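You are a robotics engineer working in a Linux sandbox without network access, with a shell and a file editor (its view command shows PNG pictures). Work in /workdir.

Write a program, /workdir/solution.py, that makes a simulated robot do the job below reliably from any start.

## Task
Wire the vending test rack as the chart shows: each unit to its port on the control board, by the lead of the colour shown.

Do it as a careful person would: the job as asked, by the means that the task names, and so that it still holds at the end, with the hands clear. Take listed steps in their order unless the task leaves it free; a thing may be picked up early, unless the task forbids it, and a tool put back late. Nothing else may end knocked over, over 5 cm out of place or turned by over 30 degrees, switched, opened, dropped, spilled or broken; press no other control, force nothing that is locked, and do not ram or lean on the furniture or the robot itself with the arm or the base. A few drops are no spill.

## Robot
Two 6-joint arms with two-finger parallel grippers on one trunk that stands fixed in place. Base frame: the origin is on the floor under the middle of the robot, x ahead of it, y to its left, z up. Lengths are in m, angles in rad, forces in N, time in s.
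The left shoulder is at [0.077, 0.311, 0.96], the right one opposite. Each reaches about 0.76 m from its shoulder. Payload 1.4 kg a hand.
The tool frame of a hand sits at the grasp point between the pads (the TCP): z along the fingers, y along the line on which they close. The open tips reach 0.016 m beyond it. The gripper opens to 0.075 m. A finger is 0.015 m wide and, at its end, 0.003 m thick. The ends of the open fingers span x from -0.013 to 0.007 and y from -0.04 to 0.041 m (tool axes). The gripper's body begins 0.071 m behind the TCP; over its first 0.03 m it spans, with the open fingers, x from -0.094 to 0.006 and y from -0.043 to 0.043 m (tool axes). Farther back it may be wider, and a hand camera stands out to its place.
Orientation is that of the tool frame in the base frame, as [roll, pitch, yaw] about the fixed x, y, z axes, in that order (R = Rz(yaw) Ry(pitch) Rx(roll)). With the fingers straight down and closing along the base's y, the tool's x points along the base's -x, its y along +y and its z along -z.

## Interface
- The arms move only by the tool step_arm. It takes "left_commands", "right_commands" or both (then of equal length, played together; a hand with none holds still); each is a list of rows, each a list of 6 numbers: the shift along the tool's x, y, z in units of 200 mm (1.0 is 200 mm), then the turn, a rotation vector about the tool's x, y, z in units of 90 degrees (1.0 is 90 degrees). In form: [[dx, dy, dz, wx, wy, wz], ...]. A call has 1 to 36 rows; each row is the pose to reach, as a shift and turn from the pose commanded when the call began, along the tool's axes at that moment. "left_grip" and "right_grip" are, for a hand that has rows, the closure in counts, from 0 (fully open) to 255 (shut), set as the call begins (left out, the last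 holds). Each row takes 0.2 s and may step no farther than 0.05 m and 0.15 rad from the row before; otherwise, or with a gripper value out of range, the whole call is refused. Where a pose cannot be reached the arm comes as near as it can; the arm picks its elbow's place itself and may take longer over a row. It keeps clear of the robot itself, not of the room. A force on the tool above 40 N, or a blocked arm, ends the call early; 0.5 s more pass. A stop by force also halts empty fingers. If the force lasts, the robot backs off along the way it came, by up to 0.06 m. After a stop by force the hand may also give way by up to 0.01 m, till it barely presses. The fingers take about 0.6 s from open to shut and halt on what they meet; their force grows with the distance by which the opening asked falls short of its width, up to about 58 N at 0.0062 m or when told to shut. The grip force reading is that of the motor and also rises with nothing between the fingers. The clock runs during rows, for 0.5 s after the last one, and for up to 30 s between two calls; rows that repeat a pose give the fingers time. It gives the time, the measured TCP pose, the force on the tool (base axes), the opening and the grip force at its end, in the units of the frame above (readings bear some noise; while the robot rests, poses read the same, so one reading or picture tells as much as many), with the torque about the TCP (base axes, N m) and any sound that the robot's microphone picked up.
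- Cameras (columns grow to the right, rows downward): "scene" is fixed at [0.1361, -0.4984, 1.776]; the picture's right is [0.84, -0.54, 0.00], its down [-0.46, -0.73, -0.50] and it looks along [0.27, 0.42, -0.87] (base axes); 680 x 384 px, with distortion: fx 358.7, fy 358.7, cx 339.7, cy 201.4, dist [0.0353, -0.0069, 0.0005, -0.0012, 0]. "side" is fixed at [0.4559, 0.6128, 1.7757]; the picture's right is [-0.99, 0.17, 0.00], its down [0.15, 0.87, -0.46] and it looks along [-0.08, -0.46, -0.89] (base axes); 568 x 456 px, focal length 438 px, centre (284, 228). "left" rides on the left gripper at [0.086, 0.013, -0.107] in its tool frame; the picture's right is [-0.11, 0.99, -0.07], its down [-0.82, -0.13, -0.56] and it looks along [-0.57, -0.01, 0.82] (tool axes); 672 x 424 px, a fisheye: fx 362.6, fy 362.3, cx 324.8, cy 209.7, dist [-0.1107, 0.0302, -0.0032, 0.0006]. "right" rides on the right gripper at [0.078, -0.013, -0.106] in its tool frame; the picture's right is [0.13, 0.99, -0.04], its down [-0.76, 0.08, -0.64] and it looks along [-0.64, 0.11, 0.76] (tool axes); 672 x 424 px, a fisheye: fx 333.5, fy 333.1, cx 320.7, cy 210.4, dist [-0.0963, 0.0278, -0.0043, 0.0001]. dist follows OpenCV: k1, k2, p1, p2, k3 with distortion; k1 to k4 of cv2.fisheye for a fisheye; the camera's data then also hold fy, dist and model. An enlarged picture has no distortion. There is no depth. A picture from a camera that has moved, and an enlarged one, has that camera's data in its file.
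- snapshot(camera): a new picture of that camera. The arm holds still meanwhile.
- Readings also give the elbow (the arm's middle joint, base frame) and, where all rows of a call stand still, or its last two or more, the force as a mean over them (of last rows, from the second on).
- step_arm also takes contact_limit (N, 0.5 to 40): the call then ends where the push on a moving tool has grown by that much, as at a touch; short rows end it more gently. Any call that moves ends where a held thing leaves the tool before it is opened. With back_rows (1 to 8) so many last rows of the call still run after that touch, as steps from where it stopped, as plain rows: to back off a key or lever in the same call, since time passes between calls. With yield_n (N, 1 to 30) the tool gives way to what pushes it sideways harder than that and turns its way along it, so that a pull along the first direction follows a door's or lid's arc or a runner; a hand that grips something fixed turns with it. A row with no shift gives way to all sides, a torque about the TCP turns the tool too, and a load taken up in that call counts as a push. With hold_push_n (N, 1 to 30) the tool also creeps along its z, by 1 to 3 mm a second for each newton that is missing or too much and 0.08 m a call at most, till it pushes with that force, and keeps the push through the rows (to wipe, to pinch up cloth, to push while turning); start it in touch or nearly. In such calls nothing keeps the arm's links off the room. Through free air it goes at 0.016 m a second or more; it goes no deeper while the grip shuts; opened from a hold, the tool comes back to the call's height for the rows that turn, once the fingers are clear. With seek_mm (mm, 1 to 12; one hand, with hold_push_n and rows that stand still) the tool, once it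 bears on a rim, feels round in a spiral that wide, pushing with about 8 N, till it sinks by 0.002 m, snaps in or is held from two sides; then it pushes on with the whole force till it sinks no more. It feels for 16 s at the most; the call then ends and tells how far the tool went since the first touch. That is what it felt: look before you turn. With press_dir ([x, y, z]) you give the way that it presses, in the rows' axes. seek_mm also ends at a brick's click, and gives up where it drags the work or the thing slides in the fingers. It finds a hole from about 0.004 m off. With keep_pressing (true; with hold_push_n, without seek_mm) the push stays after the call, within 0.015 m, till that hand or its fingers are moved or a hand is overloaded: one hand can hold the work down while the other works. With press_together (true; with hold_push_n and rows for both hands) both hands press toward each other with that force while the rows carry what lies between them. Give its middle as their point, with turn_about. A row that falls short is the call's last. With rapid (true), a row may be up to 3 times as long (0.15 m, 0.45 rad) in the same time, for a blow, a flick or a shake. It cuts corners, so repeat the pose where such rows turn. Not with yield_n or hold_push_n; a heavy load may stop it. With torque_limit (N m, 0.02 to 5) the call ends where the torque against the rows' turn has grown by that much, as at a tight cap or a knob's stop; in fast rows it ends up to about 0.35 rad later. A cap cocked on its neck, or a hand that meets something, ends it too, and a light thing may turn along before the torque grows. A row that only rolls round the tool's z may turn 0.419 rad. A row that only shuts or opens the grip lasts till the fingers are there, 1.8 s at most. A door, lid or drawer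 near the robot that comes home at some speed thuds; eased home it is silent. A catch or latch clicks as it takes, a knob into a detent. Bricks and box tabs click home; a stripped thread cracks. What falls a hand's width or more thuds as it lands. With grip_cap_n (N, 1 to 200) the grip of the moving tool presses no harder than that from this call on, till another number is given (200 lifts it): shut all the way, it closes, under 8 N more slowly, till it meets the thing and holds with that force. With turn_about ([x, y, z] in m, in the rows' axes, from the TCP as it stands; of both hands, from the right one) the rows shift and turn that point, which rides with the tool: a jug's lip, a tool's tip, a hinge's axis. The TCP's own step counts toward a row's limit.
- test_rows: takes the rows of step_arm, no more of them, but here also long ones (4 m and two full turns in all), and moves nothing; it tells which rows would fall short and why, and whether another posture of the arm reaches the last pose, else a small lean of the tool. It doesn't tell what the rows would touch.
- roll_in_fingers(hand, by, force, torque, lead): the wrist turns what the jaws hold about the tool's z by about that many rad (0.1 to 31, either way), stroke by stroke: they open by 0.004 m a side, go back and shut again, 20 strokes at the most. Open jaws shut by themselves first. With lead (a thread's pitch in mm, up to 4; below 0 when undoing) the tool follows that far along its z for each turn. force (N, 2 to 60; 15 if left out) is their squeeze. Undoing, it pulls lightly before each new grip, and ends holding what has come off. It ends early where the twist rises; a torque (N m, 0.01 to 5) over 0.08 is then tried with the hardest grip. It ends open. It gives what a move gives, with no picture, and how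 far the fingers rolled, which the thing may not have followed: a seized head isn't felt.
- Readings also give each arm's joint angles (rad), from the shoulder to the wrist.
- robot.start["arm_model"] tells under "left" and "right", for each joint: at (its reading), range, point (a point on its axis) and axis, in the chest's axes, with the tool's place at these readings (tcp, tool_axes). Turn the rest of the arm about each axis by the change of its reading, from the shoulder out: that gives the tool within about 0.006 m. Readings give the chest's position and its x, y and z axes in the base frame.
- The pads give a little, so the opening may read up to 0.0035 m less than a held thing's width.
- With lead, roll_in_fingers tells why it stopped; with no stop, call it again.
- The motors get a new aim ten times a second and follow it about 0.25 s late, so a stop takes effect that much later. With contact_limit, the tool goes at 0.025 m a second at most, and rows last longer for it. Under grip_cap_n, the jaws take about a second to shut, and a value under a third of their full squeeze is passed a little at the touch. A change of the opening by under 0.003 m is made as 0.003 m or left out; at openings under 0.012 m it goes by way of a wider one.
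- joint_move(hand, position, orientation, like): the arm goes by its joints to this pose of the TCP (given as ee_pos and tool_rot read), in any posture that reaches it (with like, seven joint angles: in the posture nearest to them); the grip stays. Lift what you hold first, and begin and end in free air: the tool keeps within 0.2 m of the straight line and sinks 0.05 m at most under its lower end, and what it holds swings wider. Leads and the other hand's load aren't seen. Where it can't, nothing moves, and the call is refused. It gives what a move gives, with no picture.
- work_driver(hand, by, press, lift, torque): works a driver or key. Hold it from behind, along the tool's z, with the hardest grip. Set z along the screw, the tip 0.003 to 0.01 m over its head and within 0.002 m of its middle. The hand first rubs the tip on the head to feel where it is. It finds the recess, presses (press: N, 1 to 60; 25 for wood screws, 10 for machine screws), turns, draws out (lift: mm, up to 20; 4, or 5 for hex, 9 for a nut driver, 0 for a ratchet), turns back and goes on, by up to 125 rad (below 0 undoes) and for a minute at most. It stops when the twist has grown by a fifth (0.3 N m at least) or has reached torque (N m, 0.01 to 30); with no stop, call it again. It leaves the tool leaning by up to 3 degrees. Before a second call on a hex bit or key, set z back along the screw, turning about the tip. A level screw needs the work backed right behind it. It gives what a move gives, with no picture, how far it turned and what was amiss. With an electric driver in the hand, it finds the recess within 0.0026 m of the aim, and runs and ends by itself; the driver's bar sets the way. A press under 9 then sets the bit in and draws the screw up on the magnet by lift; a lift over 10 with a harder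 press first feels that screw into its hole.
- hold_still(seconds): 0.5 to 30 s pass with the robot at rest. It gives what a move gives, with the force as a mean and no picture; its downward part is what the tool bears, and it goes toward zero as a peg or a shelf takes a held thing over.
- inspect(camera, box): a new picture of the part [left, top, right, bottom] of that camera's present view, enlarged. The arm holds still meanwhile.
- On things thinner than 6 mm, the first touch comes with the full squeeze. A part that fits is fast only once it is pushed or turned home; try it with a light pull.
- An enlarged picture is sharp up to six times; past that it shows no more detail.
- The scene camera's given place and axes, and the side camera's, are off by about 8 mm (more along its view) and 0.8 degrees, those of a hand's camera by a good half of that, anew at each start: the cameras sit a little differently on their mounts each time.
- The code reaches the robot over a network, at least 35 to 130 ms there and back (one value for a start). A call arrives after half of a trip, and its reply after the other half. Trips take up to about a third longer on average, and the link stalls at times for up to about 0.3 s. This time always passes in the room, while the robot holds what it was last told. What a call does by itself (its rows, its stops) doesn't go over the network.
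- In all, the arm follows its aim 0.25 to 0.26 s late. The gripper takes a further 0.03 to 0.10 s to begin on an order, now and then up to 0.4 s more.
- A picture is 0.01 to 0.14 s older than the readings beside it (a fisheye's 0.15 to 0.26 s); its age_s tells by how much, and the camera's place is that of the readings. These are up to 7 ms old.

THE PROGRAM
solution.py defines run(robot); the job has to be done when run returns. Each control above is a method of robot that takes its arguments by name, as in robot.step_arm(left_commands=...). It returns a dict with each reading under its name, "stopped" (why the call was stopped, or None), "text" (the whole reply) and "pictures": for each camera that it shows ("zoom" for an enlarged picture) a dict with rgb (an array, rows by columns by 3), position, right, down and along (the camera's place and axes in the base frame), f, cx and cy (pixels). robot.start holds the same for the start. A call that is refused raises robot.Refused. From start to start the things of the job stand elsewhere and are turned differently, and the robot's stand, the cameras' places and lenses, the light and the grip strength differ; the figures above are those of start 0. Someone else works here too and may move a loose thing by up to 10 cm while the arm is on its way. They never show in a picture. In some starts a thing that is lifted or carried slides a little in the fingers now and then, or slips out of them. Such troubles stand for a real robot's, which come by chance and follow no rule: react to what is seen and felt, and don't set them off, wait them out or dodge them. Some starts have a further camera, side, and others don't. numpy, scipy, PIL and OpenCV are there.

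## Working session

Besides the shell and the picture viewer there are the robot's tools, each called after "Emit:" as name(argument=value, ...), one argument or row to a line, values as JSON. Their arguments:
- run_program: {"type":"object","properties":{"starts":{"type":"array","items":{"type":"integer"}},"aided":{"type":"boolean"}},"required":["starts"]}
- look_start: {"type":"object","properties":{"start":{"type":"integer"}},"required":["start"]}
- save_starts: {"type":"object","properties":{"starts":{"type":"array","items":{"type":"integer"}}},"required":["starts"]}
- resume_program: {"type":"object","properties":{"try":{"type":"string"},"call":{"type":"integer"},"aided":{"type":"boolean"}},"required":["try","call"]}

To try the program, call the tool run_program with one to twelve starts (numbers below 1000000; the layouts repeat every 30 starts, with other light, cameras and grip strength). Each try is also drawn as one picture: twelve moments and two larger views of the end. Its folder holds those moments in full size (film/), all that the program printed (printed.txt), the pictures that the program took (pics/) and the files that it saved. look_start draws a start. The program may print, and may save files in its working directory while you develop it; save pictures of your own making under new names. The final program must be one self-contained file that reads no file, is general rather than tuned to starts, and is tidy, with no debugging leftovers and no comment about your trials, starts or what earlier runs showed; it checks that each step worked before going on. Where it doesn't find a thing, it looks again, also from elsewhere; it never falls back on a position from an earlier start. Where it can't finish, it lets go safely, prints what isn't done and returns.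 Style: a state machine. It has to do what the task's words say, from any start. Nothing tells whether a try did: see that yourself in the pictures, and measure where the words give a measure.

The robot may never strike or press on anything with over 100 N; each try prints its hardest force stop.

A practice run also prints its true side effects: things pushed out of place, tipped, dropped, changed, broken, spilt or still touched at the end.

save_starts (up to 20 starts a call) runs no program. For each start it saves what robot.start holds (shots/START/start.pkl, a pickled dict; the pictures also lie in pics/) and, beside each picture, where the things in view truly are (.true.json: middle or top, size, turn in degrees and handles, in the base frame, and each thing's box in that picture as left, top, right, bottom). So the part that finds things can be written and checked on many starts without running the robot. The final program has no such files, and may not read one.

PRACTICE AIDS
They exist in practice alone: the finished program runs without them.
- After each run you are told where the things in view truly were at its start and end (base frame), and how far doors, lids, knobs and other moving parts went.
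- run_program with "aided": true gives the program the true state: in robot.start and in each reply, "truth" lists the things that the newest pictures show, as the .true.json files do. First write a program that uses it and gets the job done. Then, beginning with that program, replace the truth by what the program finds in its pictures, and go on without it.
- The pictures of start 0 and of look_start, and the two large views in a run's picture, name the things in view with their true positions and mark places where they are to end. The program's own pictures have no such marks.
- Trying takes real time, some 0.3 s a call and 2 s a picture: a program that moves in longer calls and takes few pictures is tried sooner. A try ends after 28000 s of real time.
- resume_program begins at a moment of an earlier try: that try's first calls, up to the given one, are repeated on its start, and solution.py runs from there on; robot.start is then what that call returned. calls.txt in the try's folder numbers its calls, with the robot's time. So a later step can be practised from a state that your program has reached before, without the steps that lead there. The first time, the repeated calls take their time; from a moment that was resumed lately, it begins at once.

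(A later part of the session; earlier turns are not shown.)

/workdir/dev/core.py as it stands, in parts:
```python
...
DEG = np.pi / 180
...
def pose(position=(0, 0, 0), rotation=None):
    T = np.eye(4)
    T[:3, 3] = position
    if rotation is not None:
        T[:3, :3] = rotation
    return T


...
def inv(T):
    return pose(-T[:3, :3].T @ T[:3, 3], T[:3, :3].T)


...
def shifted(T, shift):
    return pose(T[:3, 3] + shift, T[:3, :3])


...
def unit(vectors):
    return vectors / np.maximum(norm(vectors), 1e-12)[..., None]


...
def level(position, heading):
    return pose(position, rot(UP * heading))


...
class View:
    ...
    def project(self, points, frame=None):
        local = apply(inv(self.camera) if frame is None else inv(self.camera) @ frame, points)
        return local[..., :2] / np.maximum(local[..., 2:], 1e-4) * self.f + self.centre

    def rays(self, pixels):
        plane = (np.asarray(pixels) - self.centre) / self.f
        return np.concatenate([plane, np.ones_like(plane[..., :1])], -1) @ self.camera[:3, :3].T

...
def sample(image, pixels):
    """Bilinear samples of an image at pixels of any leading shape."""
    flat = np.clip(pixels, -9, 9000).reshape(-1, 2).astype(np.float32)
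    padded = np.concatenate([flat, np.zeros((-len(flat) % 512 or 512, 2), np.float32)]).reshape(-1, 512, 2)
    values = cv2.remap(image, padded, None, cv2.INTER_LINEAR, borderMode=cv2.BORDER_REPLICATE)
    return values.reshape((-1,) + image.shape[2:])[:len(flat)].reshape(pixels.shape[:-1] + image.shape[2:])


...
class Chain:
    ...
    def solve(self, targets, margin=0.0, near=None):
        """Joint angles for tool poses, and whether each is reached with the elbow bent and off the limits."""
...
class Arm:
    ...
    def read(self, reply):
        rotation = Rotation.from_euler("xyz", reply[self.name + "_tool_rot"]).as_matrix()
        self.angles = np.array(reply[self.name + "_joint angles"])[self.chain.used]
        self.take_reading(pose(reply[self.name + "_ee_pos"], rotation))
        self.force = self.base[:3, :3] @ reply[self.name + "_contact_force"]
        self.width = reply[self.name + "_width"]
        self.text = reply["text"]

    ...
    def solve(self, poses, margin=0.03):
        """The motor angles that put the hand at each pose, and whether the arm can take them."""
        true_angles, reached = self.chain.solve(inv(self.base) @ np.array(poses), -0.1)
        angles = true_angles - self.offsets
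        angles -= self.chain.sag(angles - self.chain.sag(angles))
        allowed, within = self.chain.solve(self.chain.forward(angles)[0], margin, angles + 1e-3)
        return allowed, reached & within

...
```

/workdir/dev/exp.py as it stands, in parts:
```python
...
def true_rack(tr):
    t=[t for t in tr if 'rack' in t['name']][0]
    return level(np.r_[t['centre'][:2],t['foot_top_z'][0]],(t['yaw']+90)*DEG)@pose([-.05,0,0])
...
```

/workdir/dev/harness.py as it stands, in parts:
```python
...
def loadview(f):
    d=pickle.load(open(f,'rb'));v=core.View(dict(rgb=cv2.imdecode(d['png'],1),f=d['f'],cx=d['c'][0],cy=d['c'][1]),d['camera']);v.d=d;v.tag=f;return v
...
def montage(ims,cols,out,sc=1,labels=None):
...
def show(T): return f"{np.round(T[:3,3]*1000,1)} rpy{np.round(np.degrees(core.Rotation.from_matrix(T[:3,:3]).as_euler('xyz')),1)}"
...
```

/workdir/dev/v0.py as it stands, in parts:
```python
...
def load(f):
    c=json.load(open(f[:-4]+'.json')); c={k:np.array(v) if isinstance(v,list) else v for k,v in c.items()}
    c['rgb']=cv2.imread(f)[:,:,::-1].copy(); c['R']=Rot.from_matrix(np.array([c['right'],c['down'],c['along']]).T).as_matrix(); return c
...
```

View /workdir/tmp/a.png

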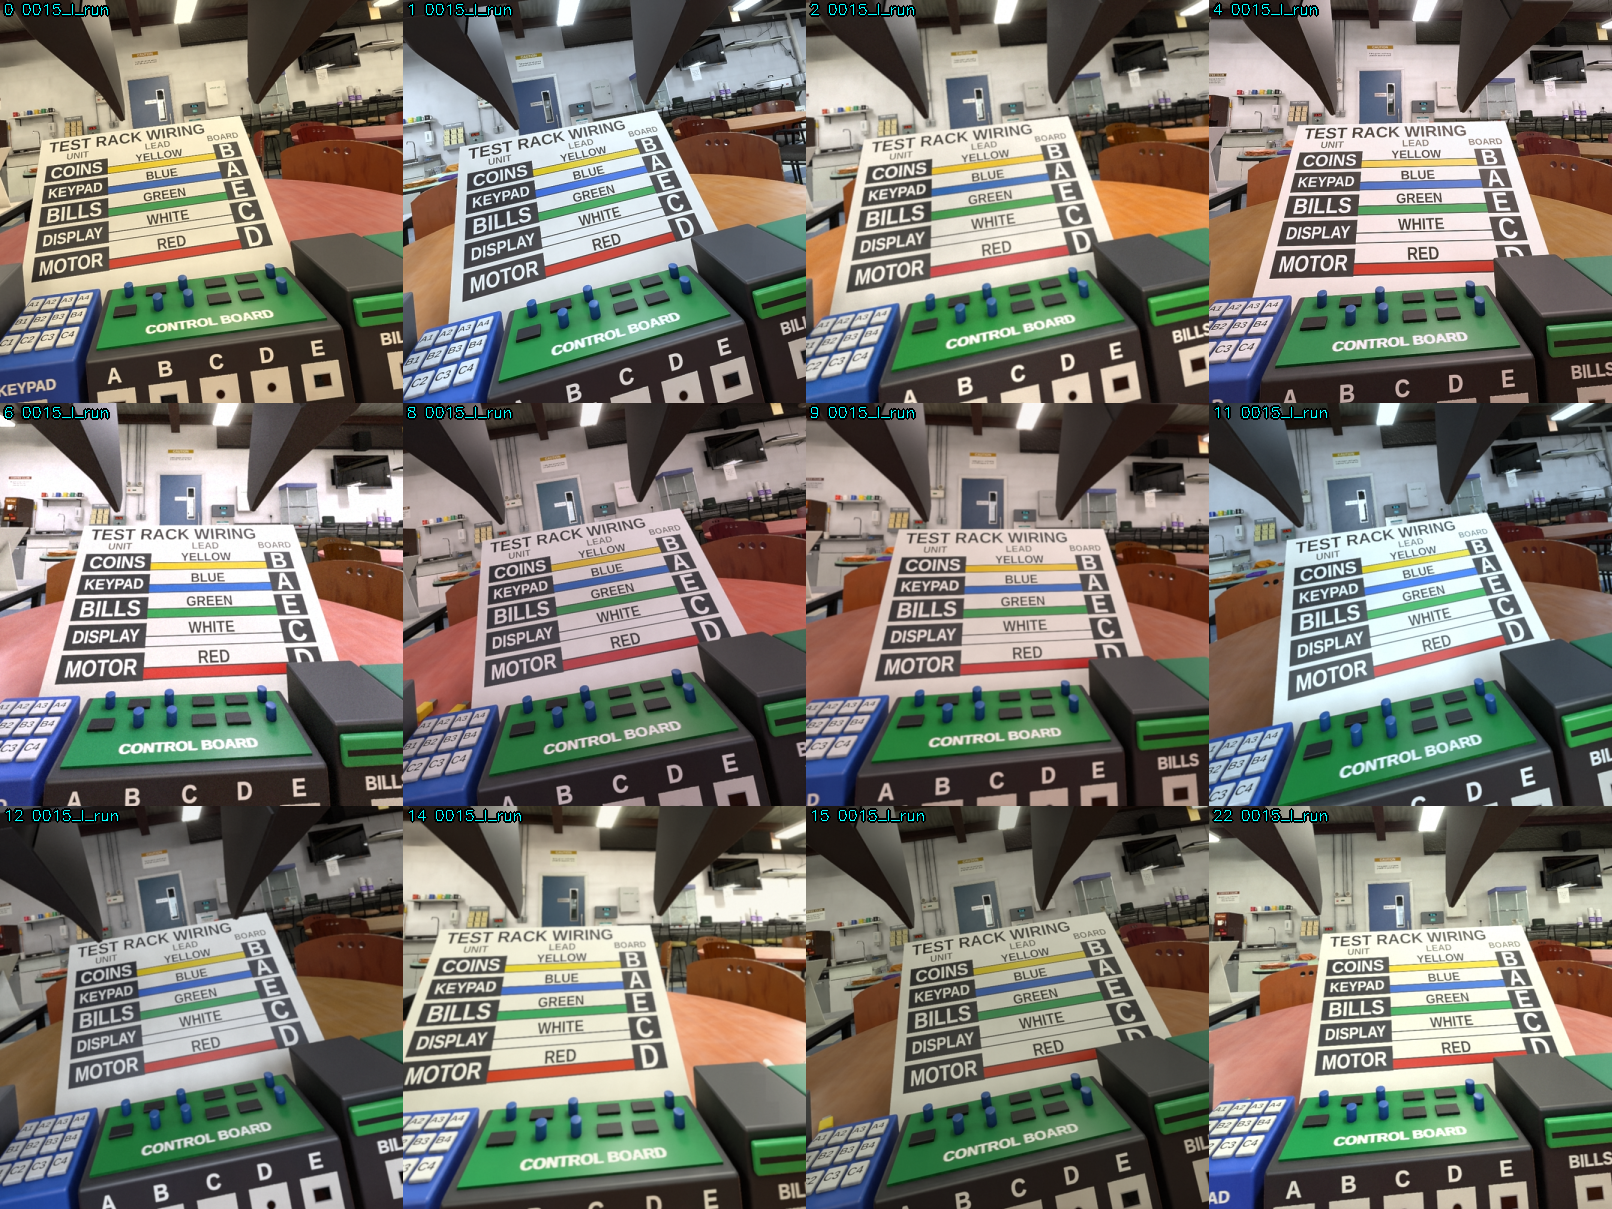

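```bash
cd /workdir && cat > tmp/t.py <<'E'
import sys,glob; sys.path.insert(0,'/workdir/dev')
from exp import *
def boxes(v):
    g=cv2.GaussianBlur(v.rgb.max(2),(0,0),.7);bg=cv2.morphologyEx(g,cv2.MORPH_CLOSE,np.ones((61,61)))
    out=[]
    for c in cv2.findContours((g<.55*bg).astype(np.uint8),cv2.RETR_LIST,cv2.CHAIN_APPROX_NONE)[0]:
        a=cv2.contourArea(c);h=cv2.convexHull(c)
        if 600<a<7000 and a/cv2.contourArea(h)>.88:
            q=cv2.approxPolyDP(h,.12*np.sqrt(a),True)[:,0].astype(float)
            if len(q)==4 and 150<q[:,1].mean()<450:
                d=q-q.mean(0);d/=np.abs(d).mean(0);o=np.argsort(d[:,0]);q=np.r_[q[o[:2]][np.argsort(q[o[:2],1])],q[o[2:]][np.argsort(q[o[2:],1])]];out.append(q)
    U=sorted([q for q in out if np.ptp(q[:,0])>80],key=lambda q:-q[:,1].mean());L=sorted([q for q in out if np.ptp(q[:,0])<80],key=lambda q:-q[:,1].mean())
    return U,L
def tri(vs,ps):
    A=0;b=0
    for v,p in zip(vs,ps):
        d=unit(v.rays(p));M=np.eye(3)-np.outer(d,d);A=A+M;b=b+M@v.camera[:3,3]
    return np.linalg.solve(A,b)
ims=[]
for s in (0,14):
    fs=sorted(glob.glob(f'/workdir/runs/009_start{s}/v/*.pkl'))
    for f in fs:
        tr=pickle.load(open(f,'rb'))['truth']
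        try:R=true_rack(tr)
        except IndexError:pass
        for t in tr:
            if 'chart' in t['name']:C=t
    Cp=inv(R)@level(np.r_[C['centre'][:2],R[2,3]],(C['yaw']+90)*DEG);print(C,show(Cp))
    fs=[f for f in fs if '_run' in f]
    for i in (1,3,6):
        v=loadview(fs[i]);v.camera=shifted(v.camera,[0,0,.008]);im=v.rgb.astype(np.uint8).copy()
        for x0,x1,z1,col in((-.09,.09,0,(0,255,0)),(-.05,.04,.266,(255,0,255))):
            p=v.project([[x0,.21,0],[x0,-.21,0],[x1,-.21,z1],[x1,.21,z1]],Cp);cv2.polylines(im,[p.astype(np.int32)],True,col,1)
        ims.append(im[::-1,::-1])
montage(ims,3,'/workdir/tmp/a.png',.9)
E
python3 tmp/t.py
```

```text
{'name': 'wiring chart', 'centre': [0.688, 0.162, 0.871], 'size': [0.42, 0.18, 0.266], 'yaw': -84.0, 'tilt': 0, 'foot_top_z': [0.738, 1.004]} [242.2  76.    0. ] rpy[0. 0. 3.]
{'name': 'wiring chart', 'centre': [0.717, 0.099, 0.875], 'size': [0.42, 0.18, 0.266], 'yaw': -90.0, 'tilt': 0, 'foot_top_z': [0.742, 1.007]} [243.   89.8   0. ] rpy[0. 0. 2.]
```

View /workdir/tmp/a.png

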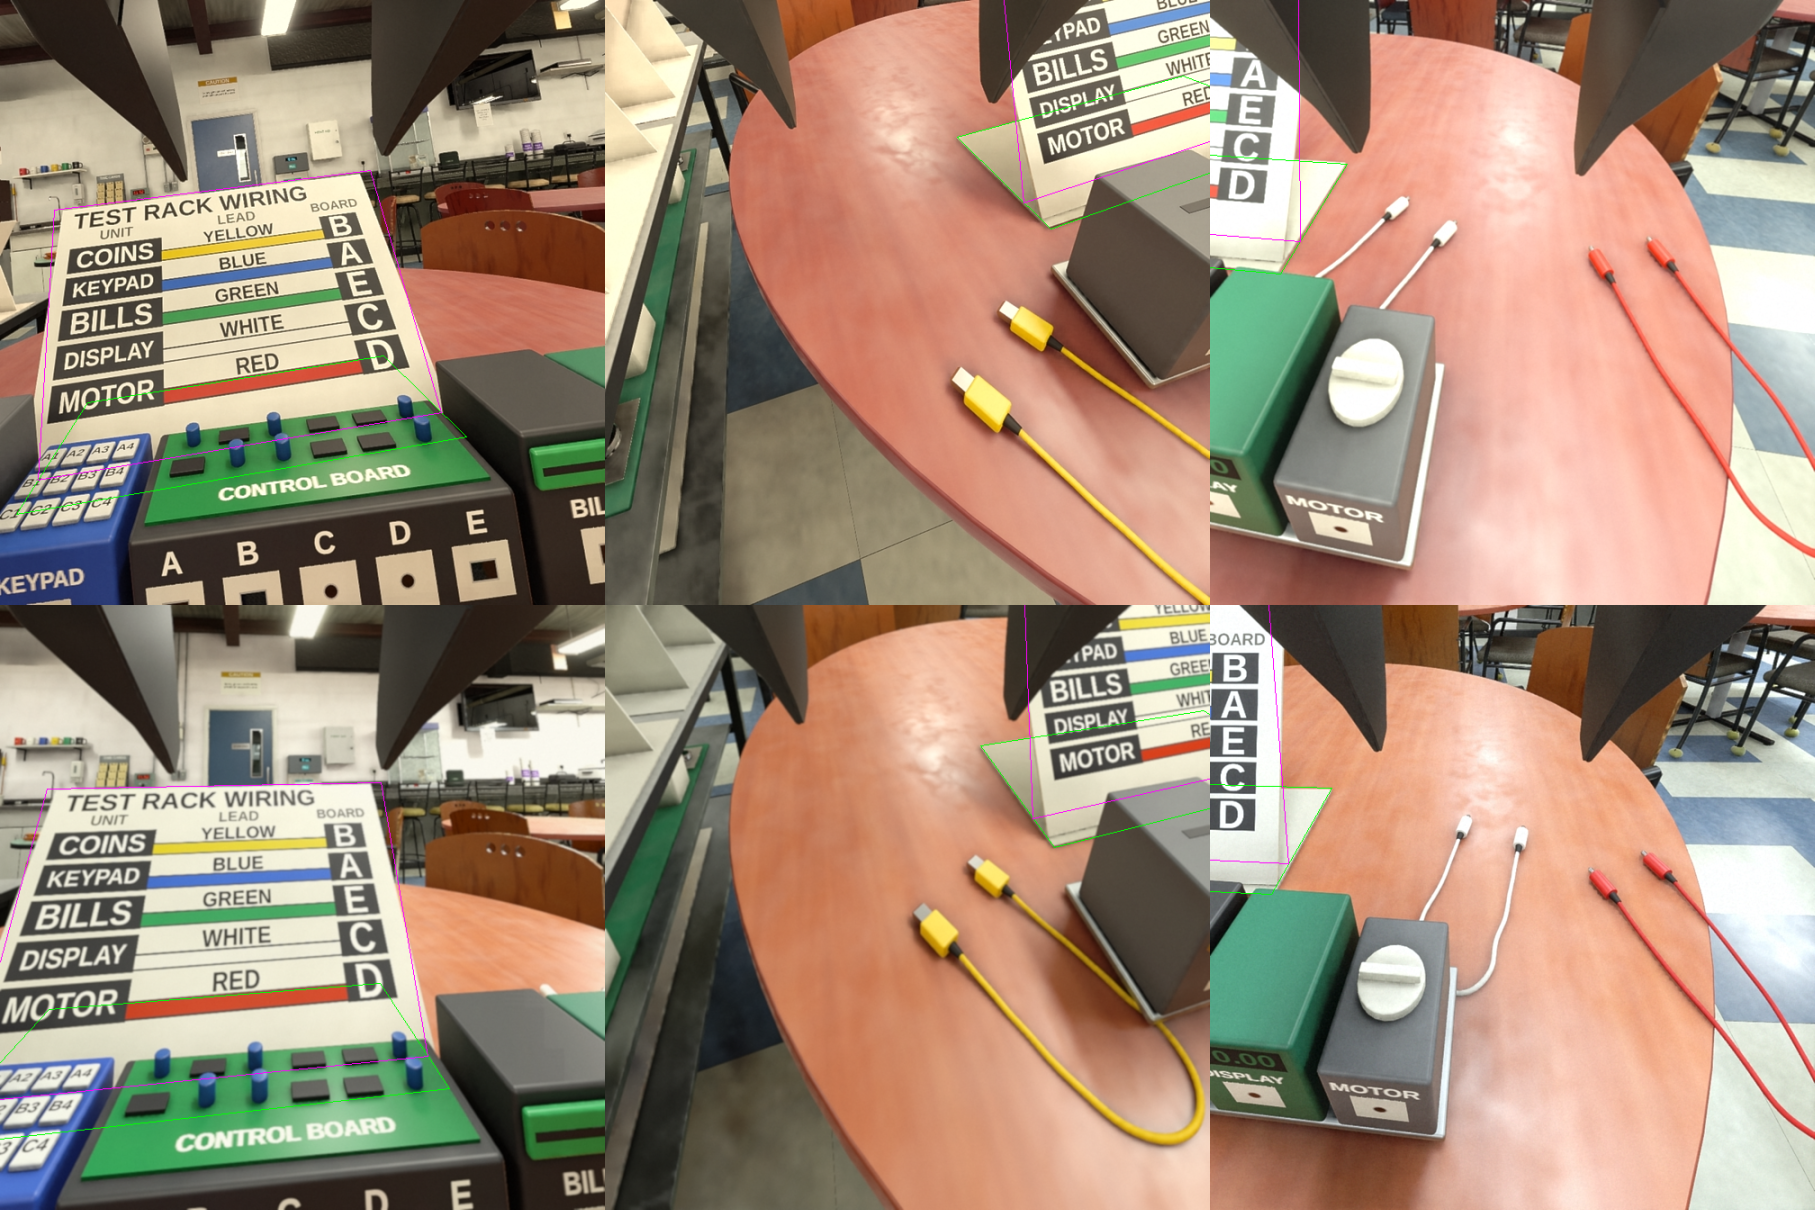

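```bash
cd /workdir && python3 - <<'E'
s=open('tmp/t.py').read()
i=s.index("    for i in (1,3,6)")
s=s[:i]+'''    Fa=Cp@pose([-.074,0,0],rot([0,25*DEG,0]))
    for i in (1,5):
        v=loadview(fs[i]);v.camera=shifted(v.camera,[0,0,.008])
        z,y=np.mgrid[.31:0:-.0005,.22:-.22:-.0005]
        im=np.ascontiguousarray(sample(v.rgb,v.project(np.stack([0*y,y,z],-1),Fa)).astype(np.uint8))
        for k in range(0,880,40):cv2.line(im,(k,0),(k,620),(255,0,255),1);cv2.putText(im,str(220-k//2),(k+2,10),0,.35,(0,255,0),1)
        for k in range(20,620,40):cv2.line(im,(0,k),(880,k),(255,0,255),1);cv2.putText(im,str(310-k//2),(2,k-2),0,.35,(0,155,0),1)
        ims.append(im)
montage(ims,2,'/workdir/tmp/a.png',1)
'''
open('tmp/t.py','w').write(s)
E
python3 tmp/t.py
```

```text
{'name': 'wiring chart', 'centre': [0.688, 0.162, 0.871], 'size': [0.42, 0.18, 0.266], 'yaw': -84.0, 'tilt': 0, 'foot_top_z': [0.738, 1.004]} [242.2  76.    0. ] rpy[0. 0. 3.]
{'name': 'wiring chart', 'centre': [0.717, 0.099, 0.875], 'size': [0.42, 0.18, 0.266], 'yaw': -90.0, 'tilt': 0, 'foot_top_z': [0.742, 1.007]} [243.   89.8   0. ] rpy[0. 0. 2.]
```

View /workdir/tmp/a.png

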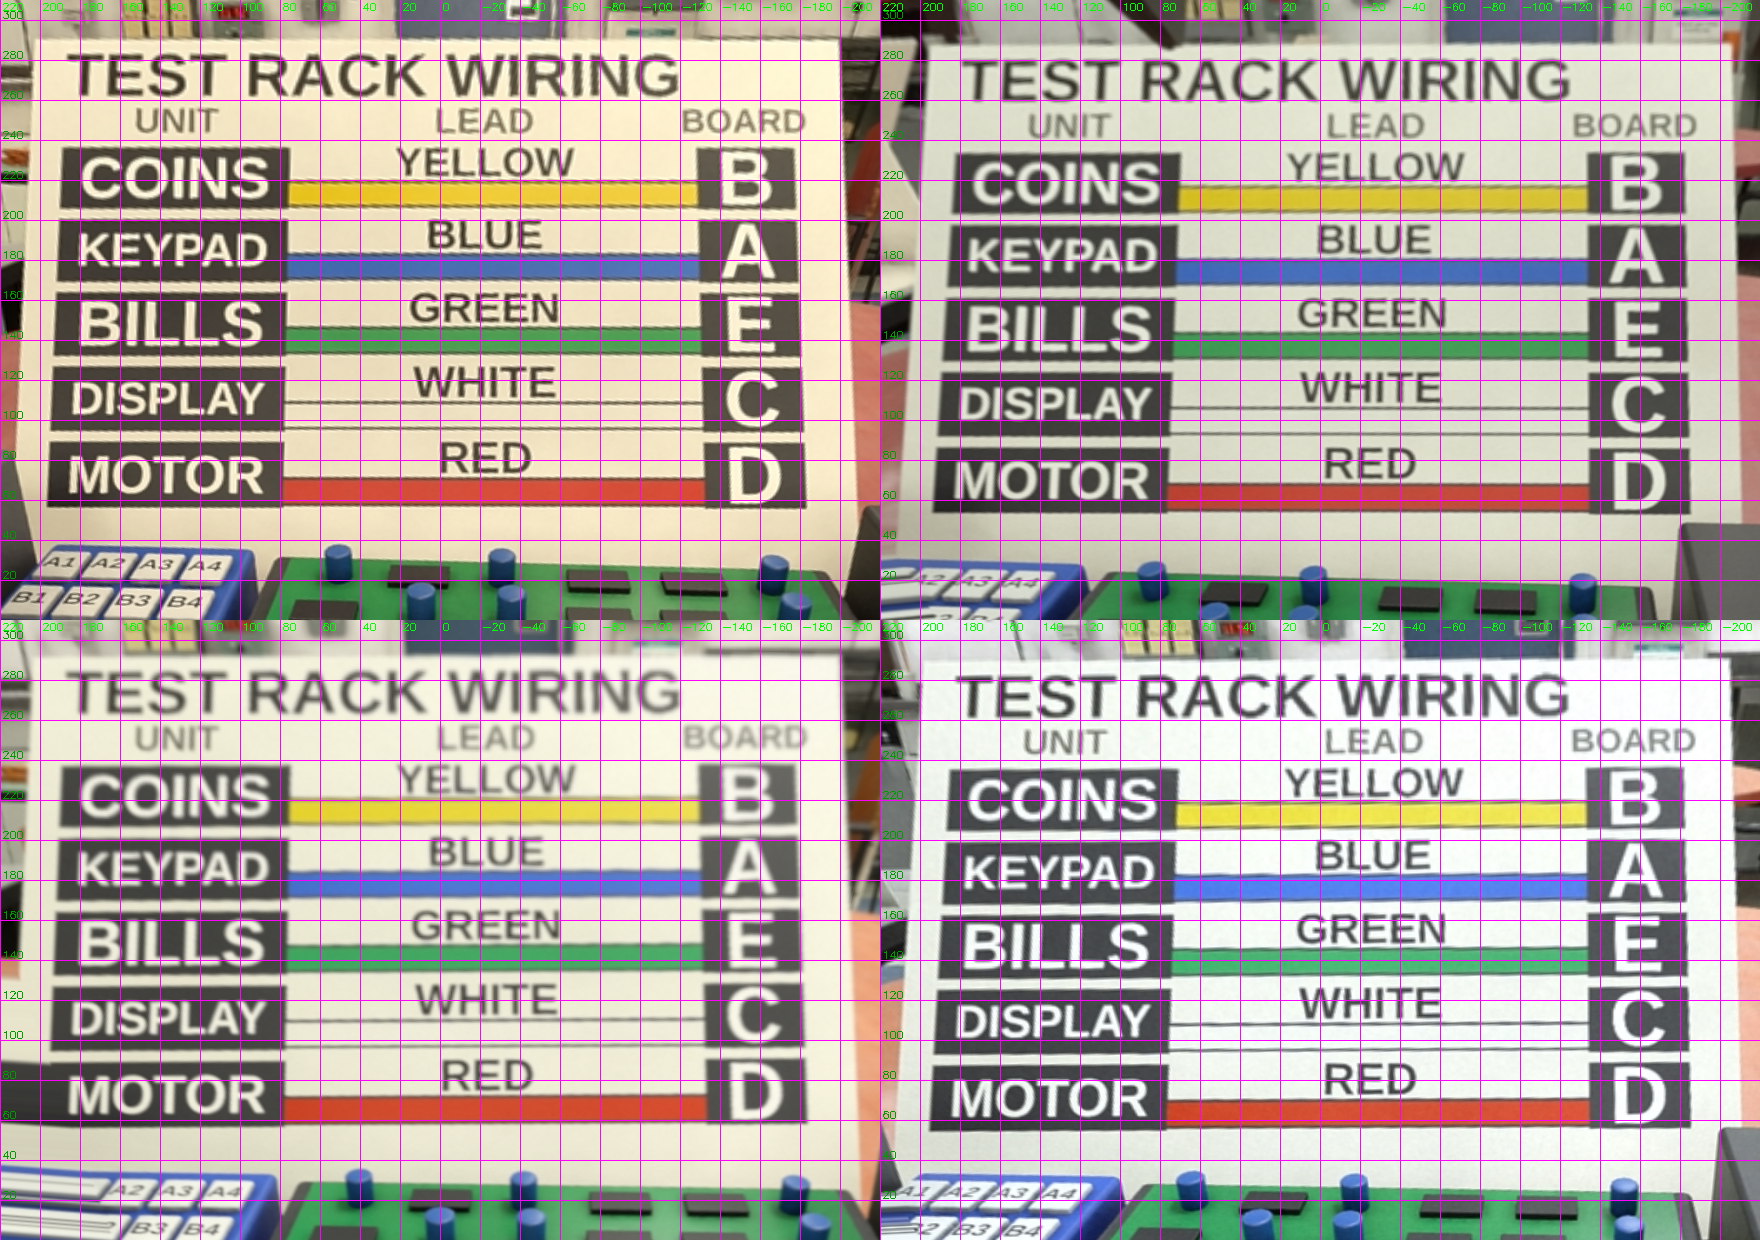

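```bash
cd /workdir && sed -i 's/pose(\[-.074,0,0\],rot(\[0,25\*DEG,0\]))/pose([-.085,0,0],rot([0,30*DEG,0]))/' tmp/t.py && python3 - <<'E'
s=open('tmp/t.py').read()
s=s.replace("        for k in range(0,880,40)","""        g=im.max(2).astype(float);d=g<.62*np.percentile(g,70)
        for col in (60,712):print('z',310-np.nonzero(np.diff(d[:,col]))[0][:14]/2-.25)
        for row in (130,215,370,446):print('y',(220-np.nonzero(np.diff(d[row]))[0]/2-.25))
        for k in range(0,880,40)""")
open('tmp/t.py','w').write(s)
E
python3 tmp/t.py | cut -c1-260
```

```text
{'name': 'wiring chart', 'centre': [0.688, 0.162, 0.871], 'size': [0.42, 0.18, 0.266], 'yaw': -84.0, 'tilt': 0, 'foot_top_z': [0.738, 1.004]} [242.2  76.    0. ] rpy[0. 0. 3.]
z [309.75 295.75 292.75 246.25 213.75 208.25 175.75 170.25 137.75 132.25  99.75  94.25  61.75  42.75]
z [306.25 304.75 245.75 213.75 207.75 175.25 169.75 137.75 131.75  99.25  93.75  61.25  30.75  30.25]
y [ 193.75   77.25   22.25   19.75   13.25   10.75    7.25   -3.25   -7.25   -8.75  -20.25  -22.25  -36.75  -43.25  -48.75  -50.75  -56.75  -59.75  -66.25  -67.75 -131.75
 -180.75 -206.75]
y [ 193.75   77.75    5.75    2.75   -2.75   -5.75  -10.25  -12.75  -23.25  -26.25  -33.25  -36.25  -39.25  -42.25 -131.25 -150.75 -160.75 -181.25 -206.75]
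y [ 194.25   77.75   11.75    9.25    6.75    4.25    2.25   -0.25   -2.75   -5.25   -9.25  -21.75  -25.25  -28.25  -35.25  -38.25  -45.25  -56.25 -131.25 -145.75 -155.75
 -157.25 -167.75 -181.25]
y [ 211.75  194.75  183.25  178.75  170.25  165.75  156.75  149.75  141.75  130.25  129.25  127.75  120.25  113.75  103.75   99.75   98.25   94.75   77.75   -0.25   -3.75
   -8.75  -12.25  -16.25  -27.25  -31.25  -34.25  -42.25  -44.75 -131.25 -143.75 -166.25 -181.25]
z [301.25 149.75 149.25 148.25 135.75 128.75  97.25  91.25  58.75  24.75  23.75  17.75  13.75   9.25]
z [302.25 261.75 260.25 253.75 253.25 242.75 211.25 204.75 172.75 167.25 134.75 129.25  96.75  90.75]
y [206.75]
y [ 189.25   74.25    2.25   -0.75   -6.25   -9.25  -13.25  -15.75  -26.75  -29.25  -36.75  -39.25  -42.75  -45.75 -134.25 -154.75 -163.25 -183.75 -210.25]
y [ 190.25   74.75    9.25    6.75    2.75   -2.25   -6.75   -8.75  -12.25  -14.75  -22.25  -24.75  -28.25  -30.75  -38.25  -40.75  -48.25  -50.75 -134.25 -150.75 -168.25
 -183.75]
y [ 190.75   74.75   -3.25   -5.75  -13.75  -16.25  -19.25  -22.25  -34.25  -36.75  -44.25  -46.75 -134.25 -146.25 -166.25 -183.75]
{'name': 'wiring chart', 'centre': [0.717, 0.099, 0.875], 'size': [0.42, 0.18, 0.266], 'yaw': -90.0, 'tilt': 0, 'foot_top_z': [0.742, 1.007]} [243.   89.8   0. ] rpy[0. 0. 2.]
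z [296.75 294.25 246.25 214.75 208.25 176.25 170.25 137.75 132.25  99.75  93.75  61.75  29.25  26.25]
z [247.25 216.25 209.25 177.75 171.25 139.75 133.75 101.25  95.75  63.25  29.25  15.75  10.25]
y [ 217.75  194.75   78.25   21.25   19.75   13.25   12.25    7.25    4.75   -7.25   -8.75  -20.25  -22.25  -34.75  -36.75  -42.75  -44.75  -49.75  -51.25  -56.75  -59.75
  -65.75  -66.75 -131.75 -143.25 -164.75 -180.25 -206.75]
y [ 219.25  194.75   77.75    5.75   -5.25  -10.75  -12.75  -23.75  -25.75  -34.25  -36.25  -40.25  -48.25 -132.25 -149.75 -162.25 -180.75 -207.25 -217.75]
y [ 194.25   77.25   10.25    8.25    5.75    4.25    0.75   -0.75   -3.25   -5.75  -10.25  -14.75  -18.75  -22.25  -26.25  -28.75  -36.25  -38.75  -46.25  -49.75  -53.25
  -54.75 -132.25 -144.75 -152.75 -162.25 -169.25 -181.25]
y [ 182.25  179.75  169.75  165.75  156.75  149.25  141.75  126.75  120.75  111.75  103.75   91.25   77.25   -1.75  -11.75  -17.75  -27.75  -32.75  -35.25  -43.25  -45.75
 -132.25 -144.25 -151.25 -160.25 -168.75 -181.75]
z [294.75 291.75 244.75 212.75 206.75 174.25 168.75 136.25 130.75  97.75  92.25  59.25  26.25  23.75]
z [263.75 262.75 259.25 256.25 245.75 213.75 207.75 175.25 169.75 137.25 131.75  99.25  93.75  61.25]
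y [ 213.25  167.75  166.75  166.25  165.75  165.25  164.75  148.25  133.75  119.75  104.25   94.25   93.75   93.25   76.25   19.75   18.25   10.25    8.75    0.75   -5.25
   -9.25  -11.25  -22.75  -24.25  -39.75  -44.25  -51.75  -52.75  -59.25  -62.25  -68.25  -69.75 -133.75 -183.25]
y [ 209.75  192.25   75.25    3.25    0.75   -5.75   -8.25  -12.25  -15.25  -25.75  -28.75  -35.75  -38.75  -41.75  -44.25 -133.75 -153.25 -163.25 -183.25 -209.25]
y [ 192.25   75.25    9.25    6.25    3.75    1.25   -0.25   -2.75   -5.75   -8.25  -11.75  -24.75  -28.25  -30.75  -38.25  -40.75  -48.25  -51.75  -55.25  -58.75 -134.25
 -148.25 -157.75 -161.75 -170.75 -183.75]
y [ 192.75   75.25   -3.25   -6.25  -12.75  -15.75  -19.25  -22.75  -34.25  -37.25  -44.75  -47.75 -134.25 -146.75 -169.25 -184.25]
```

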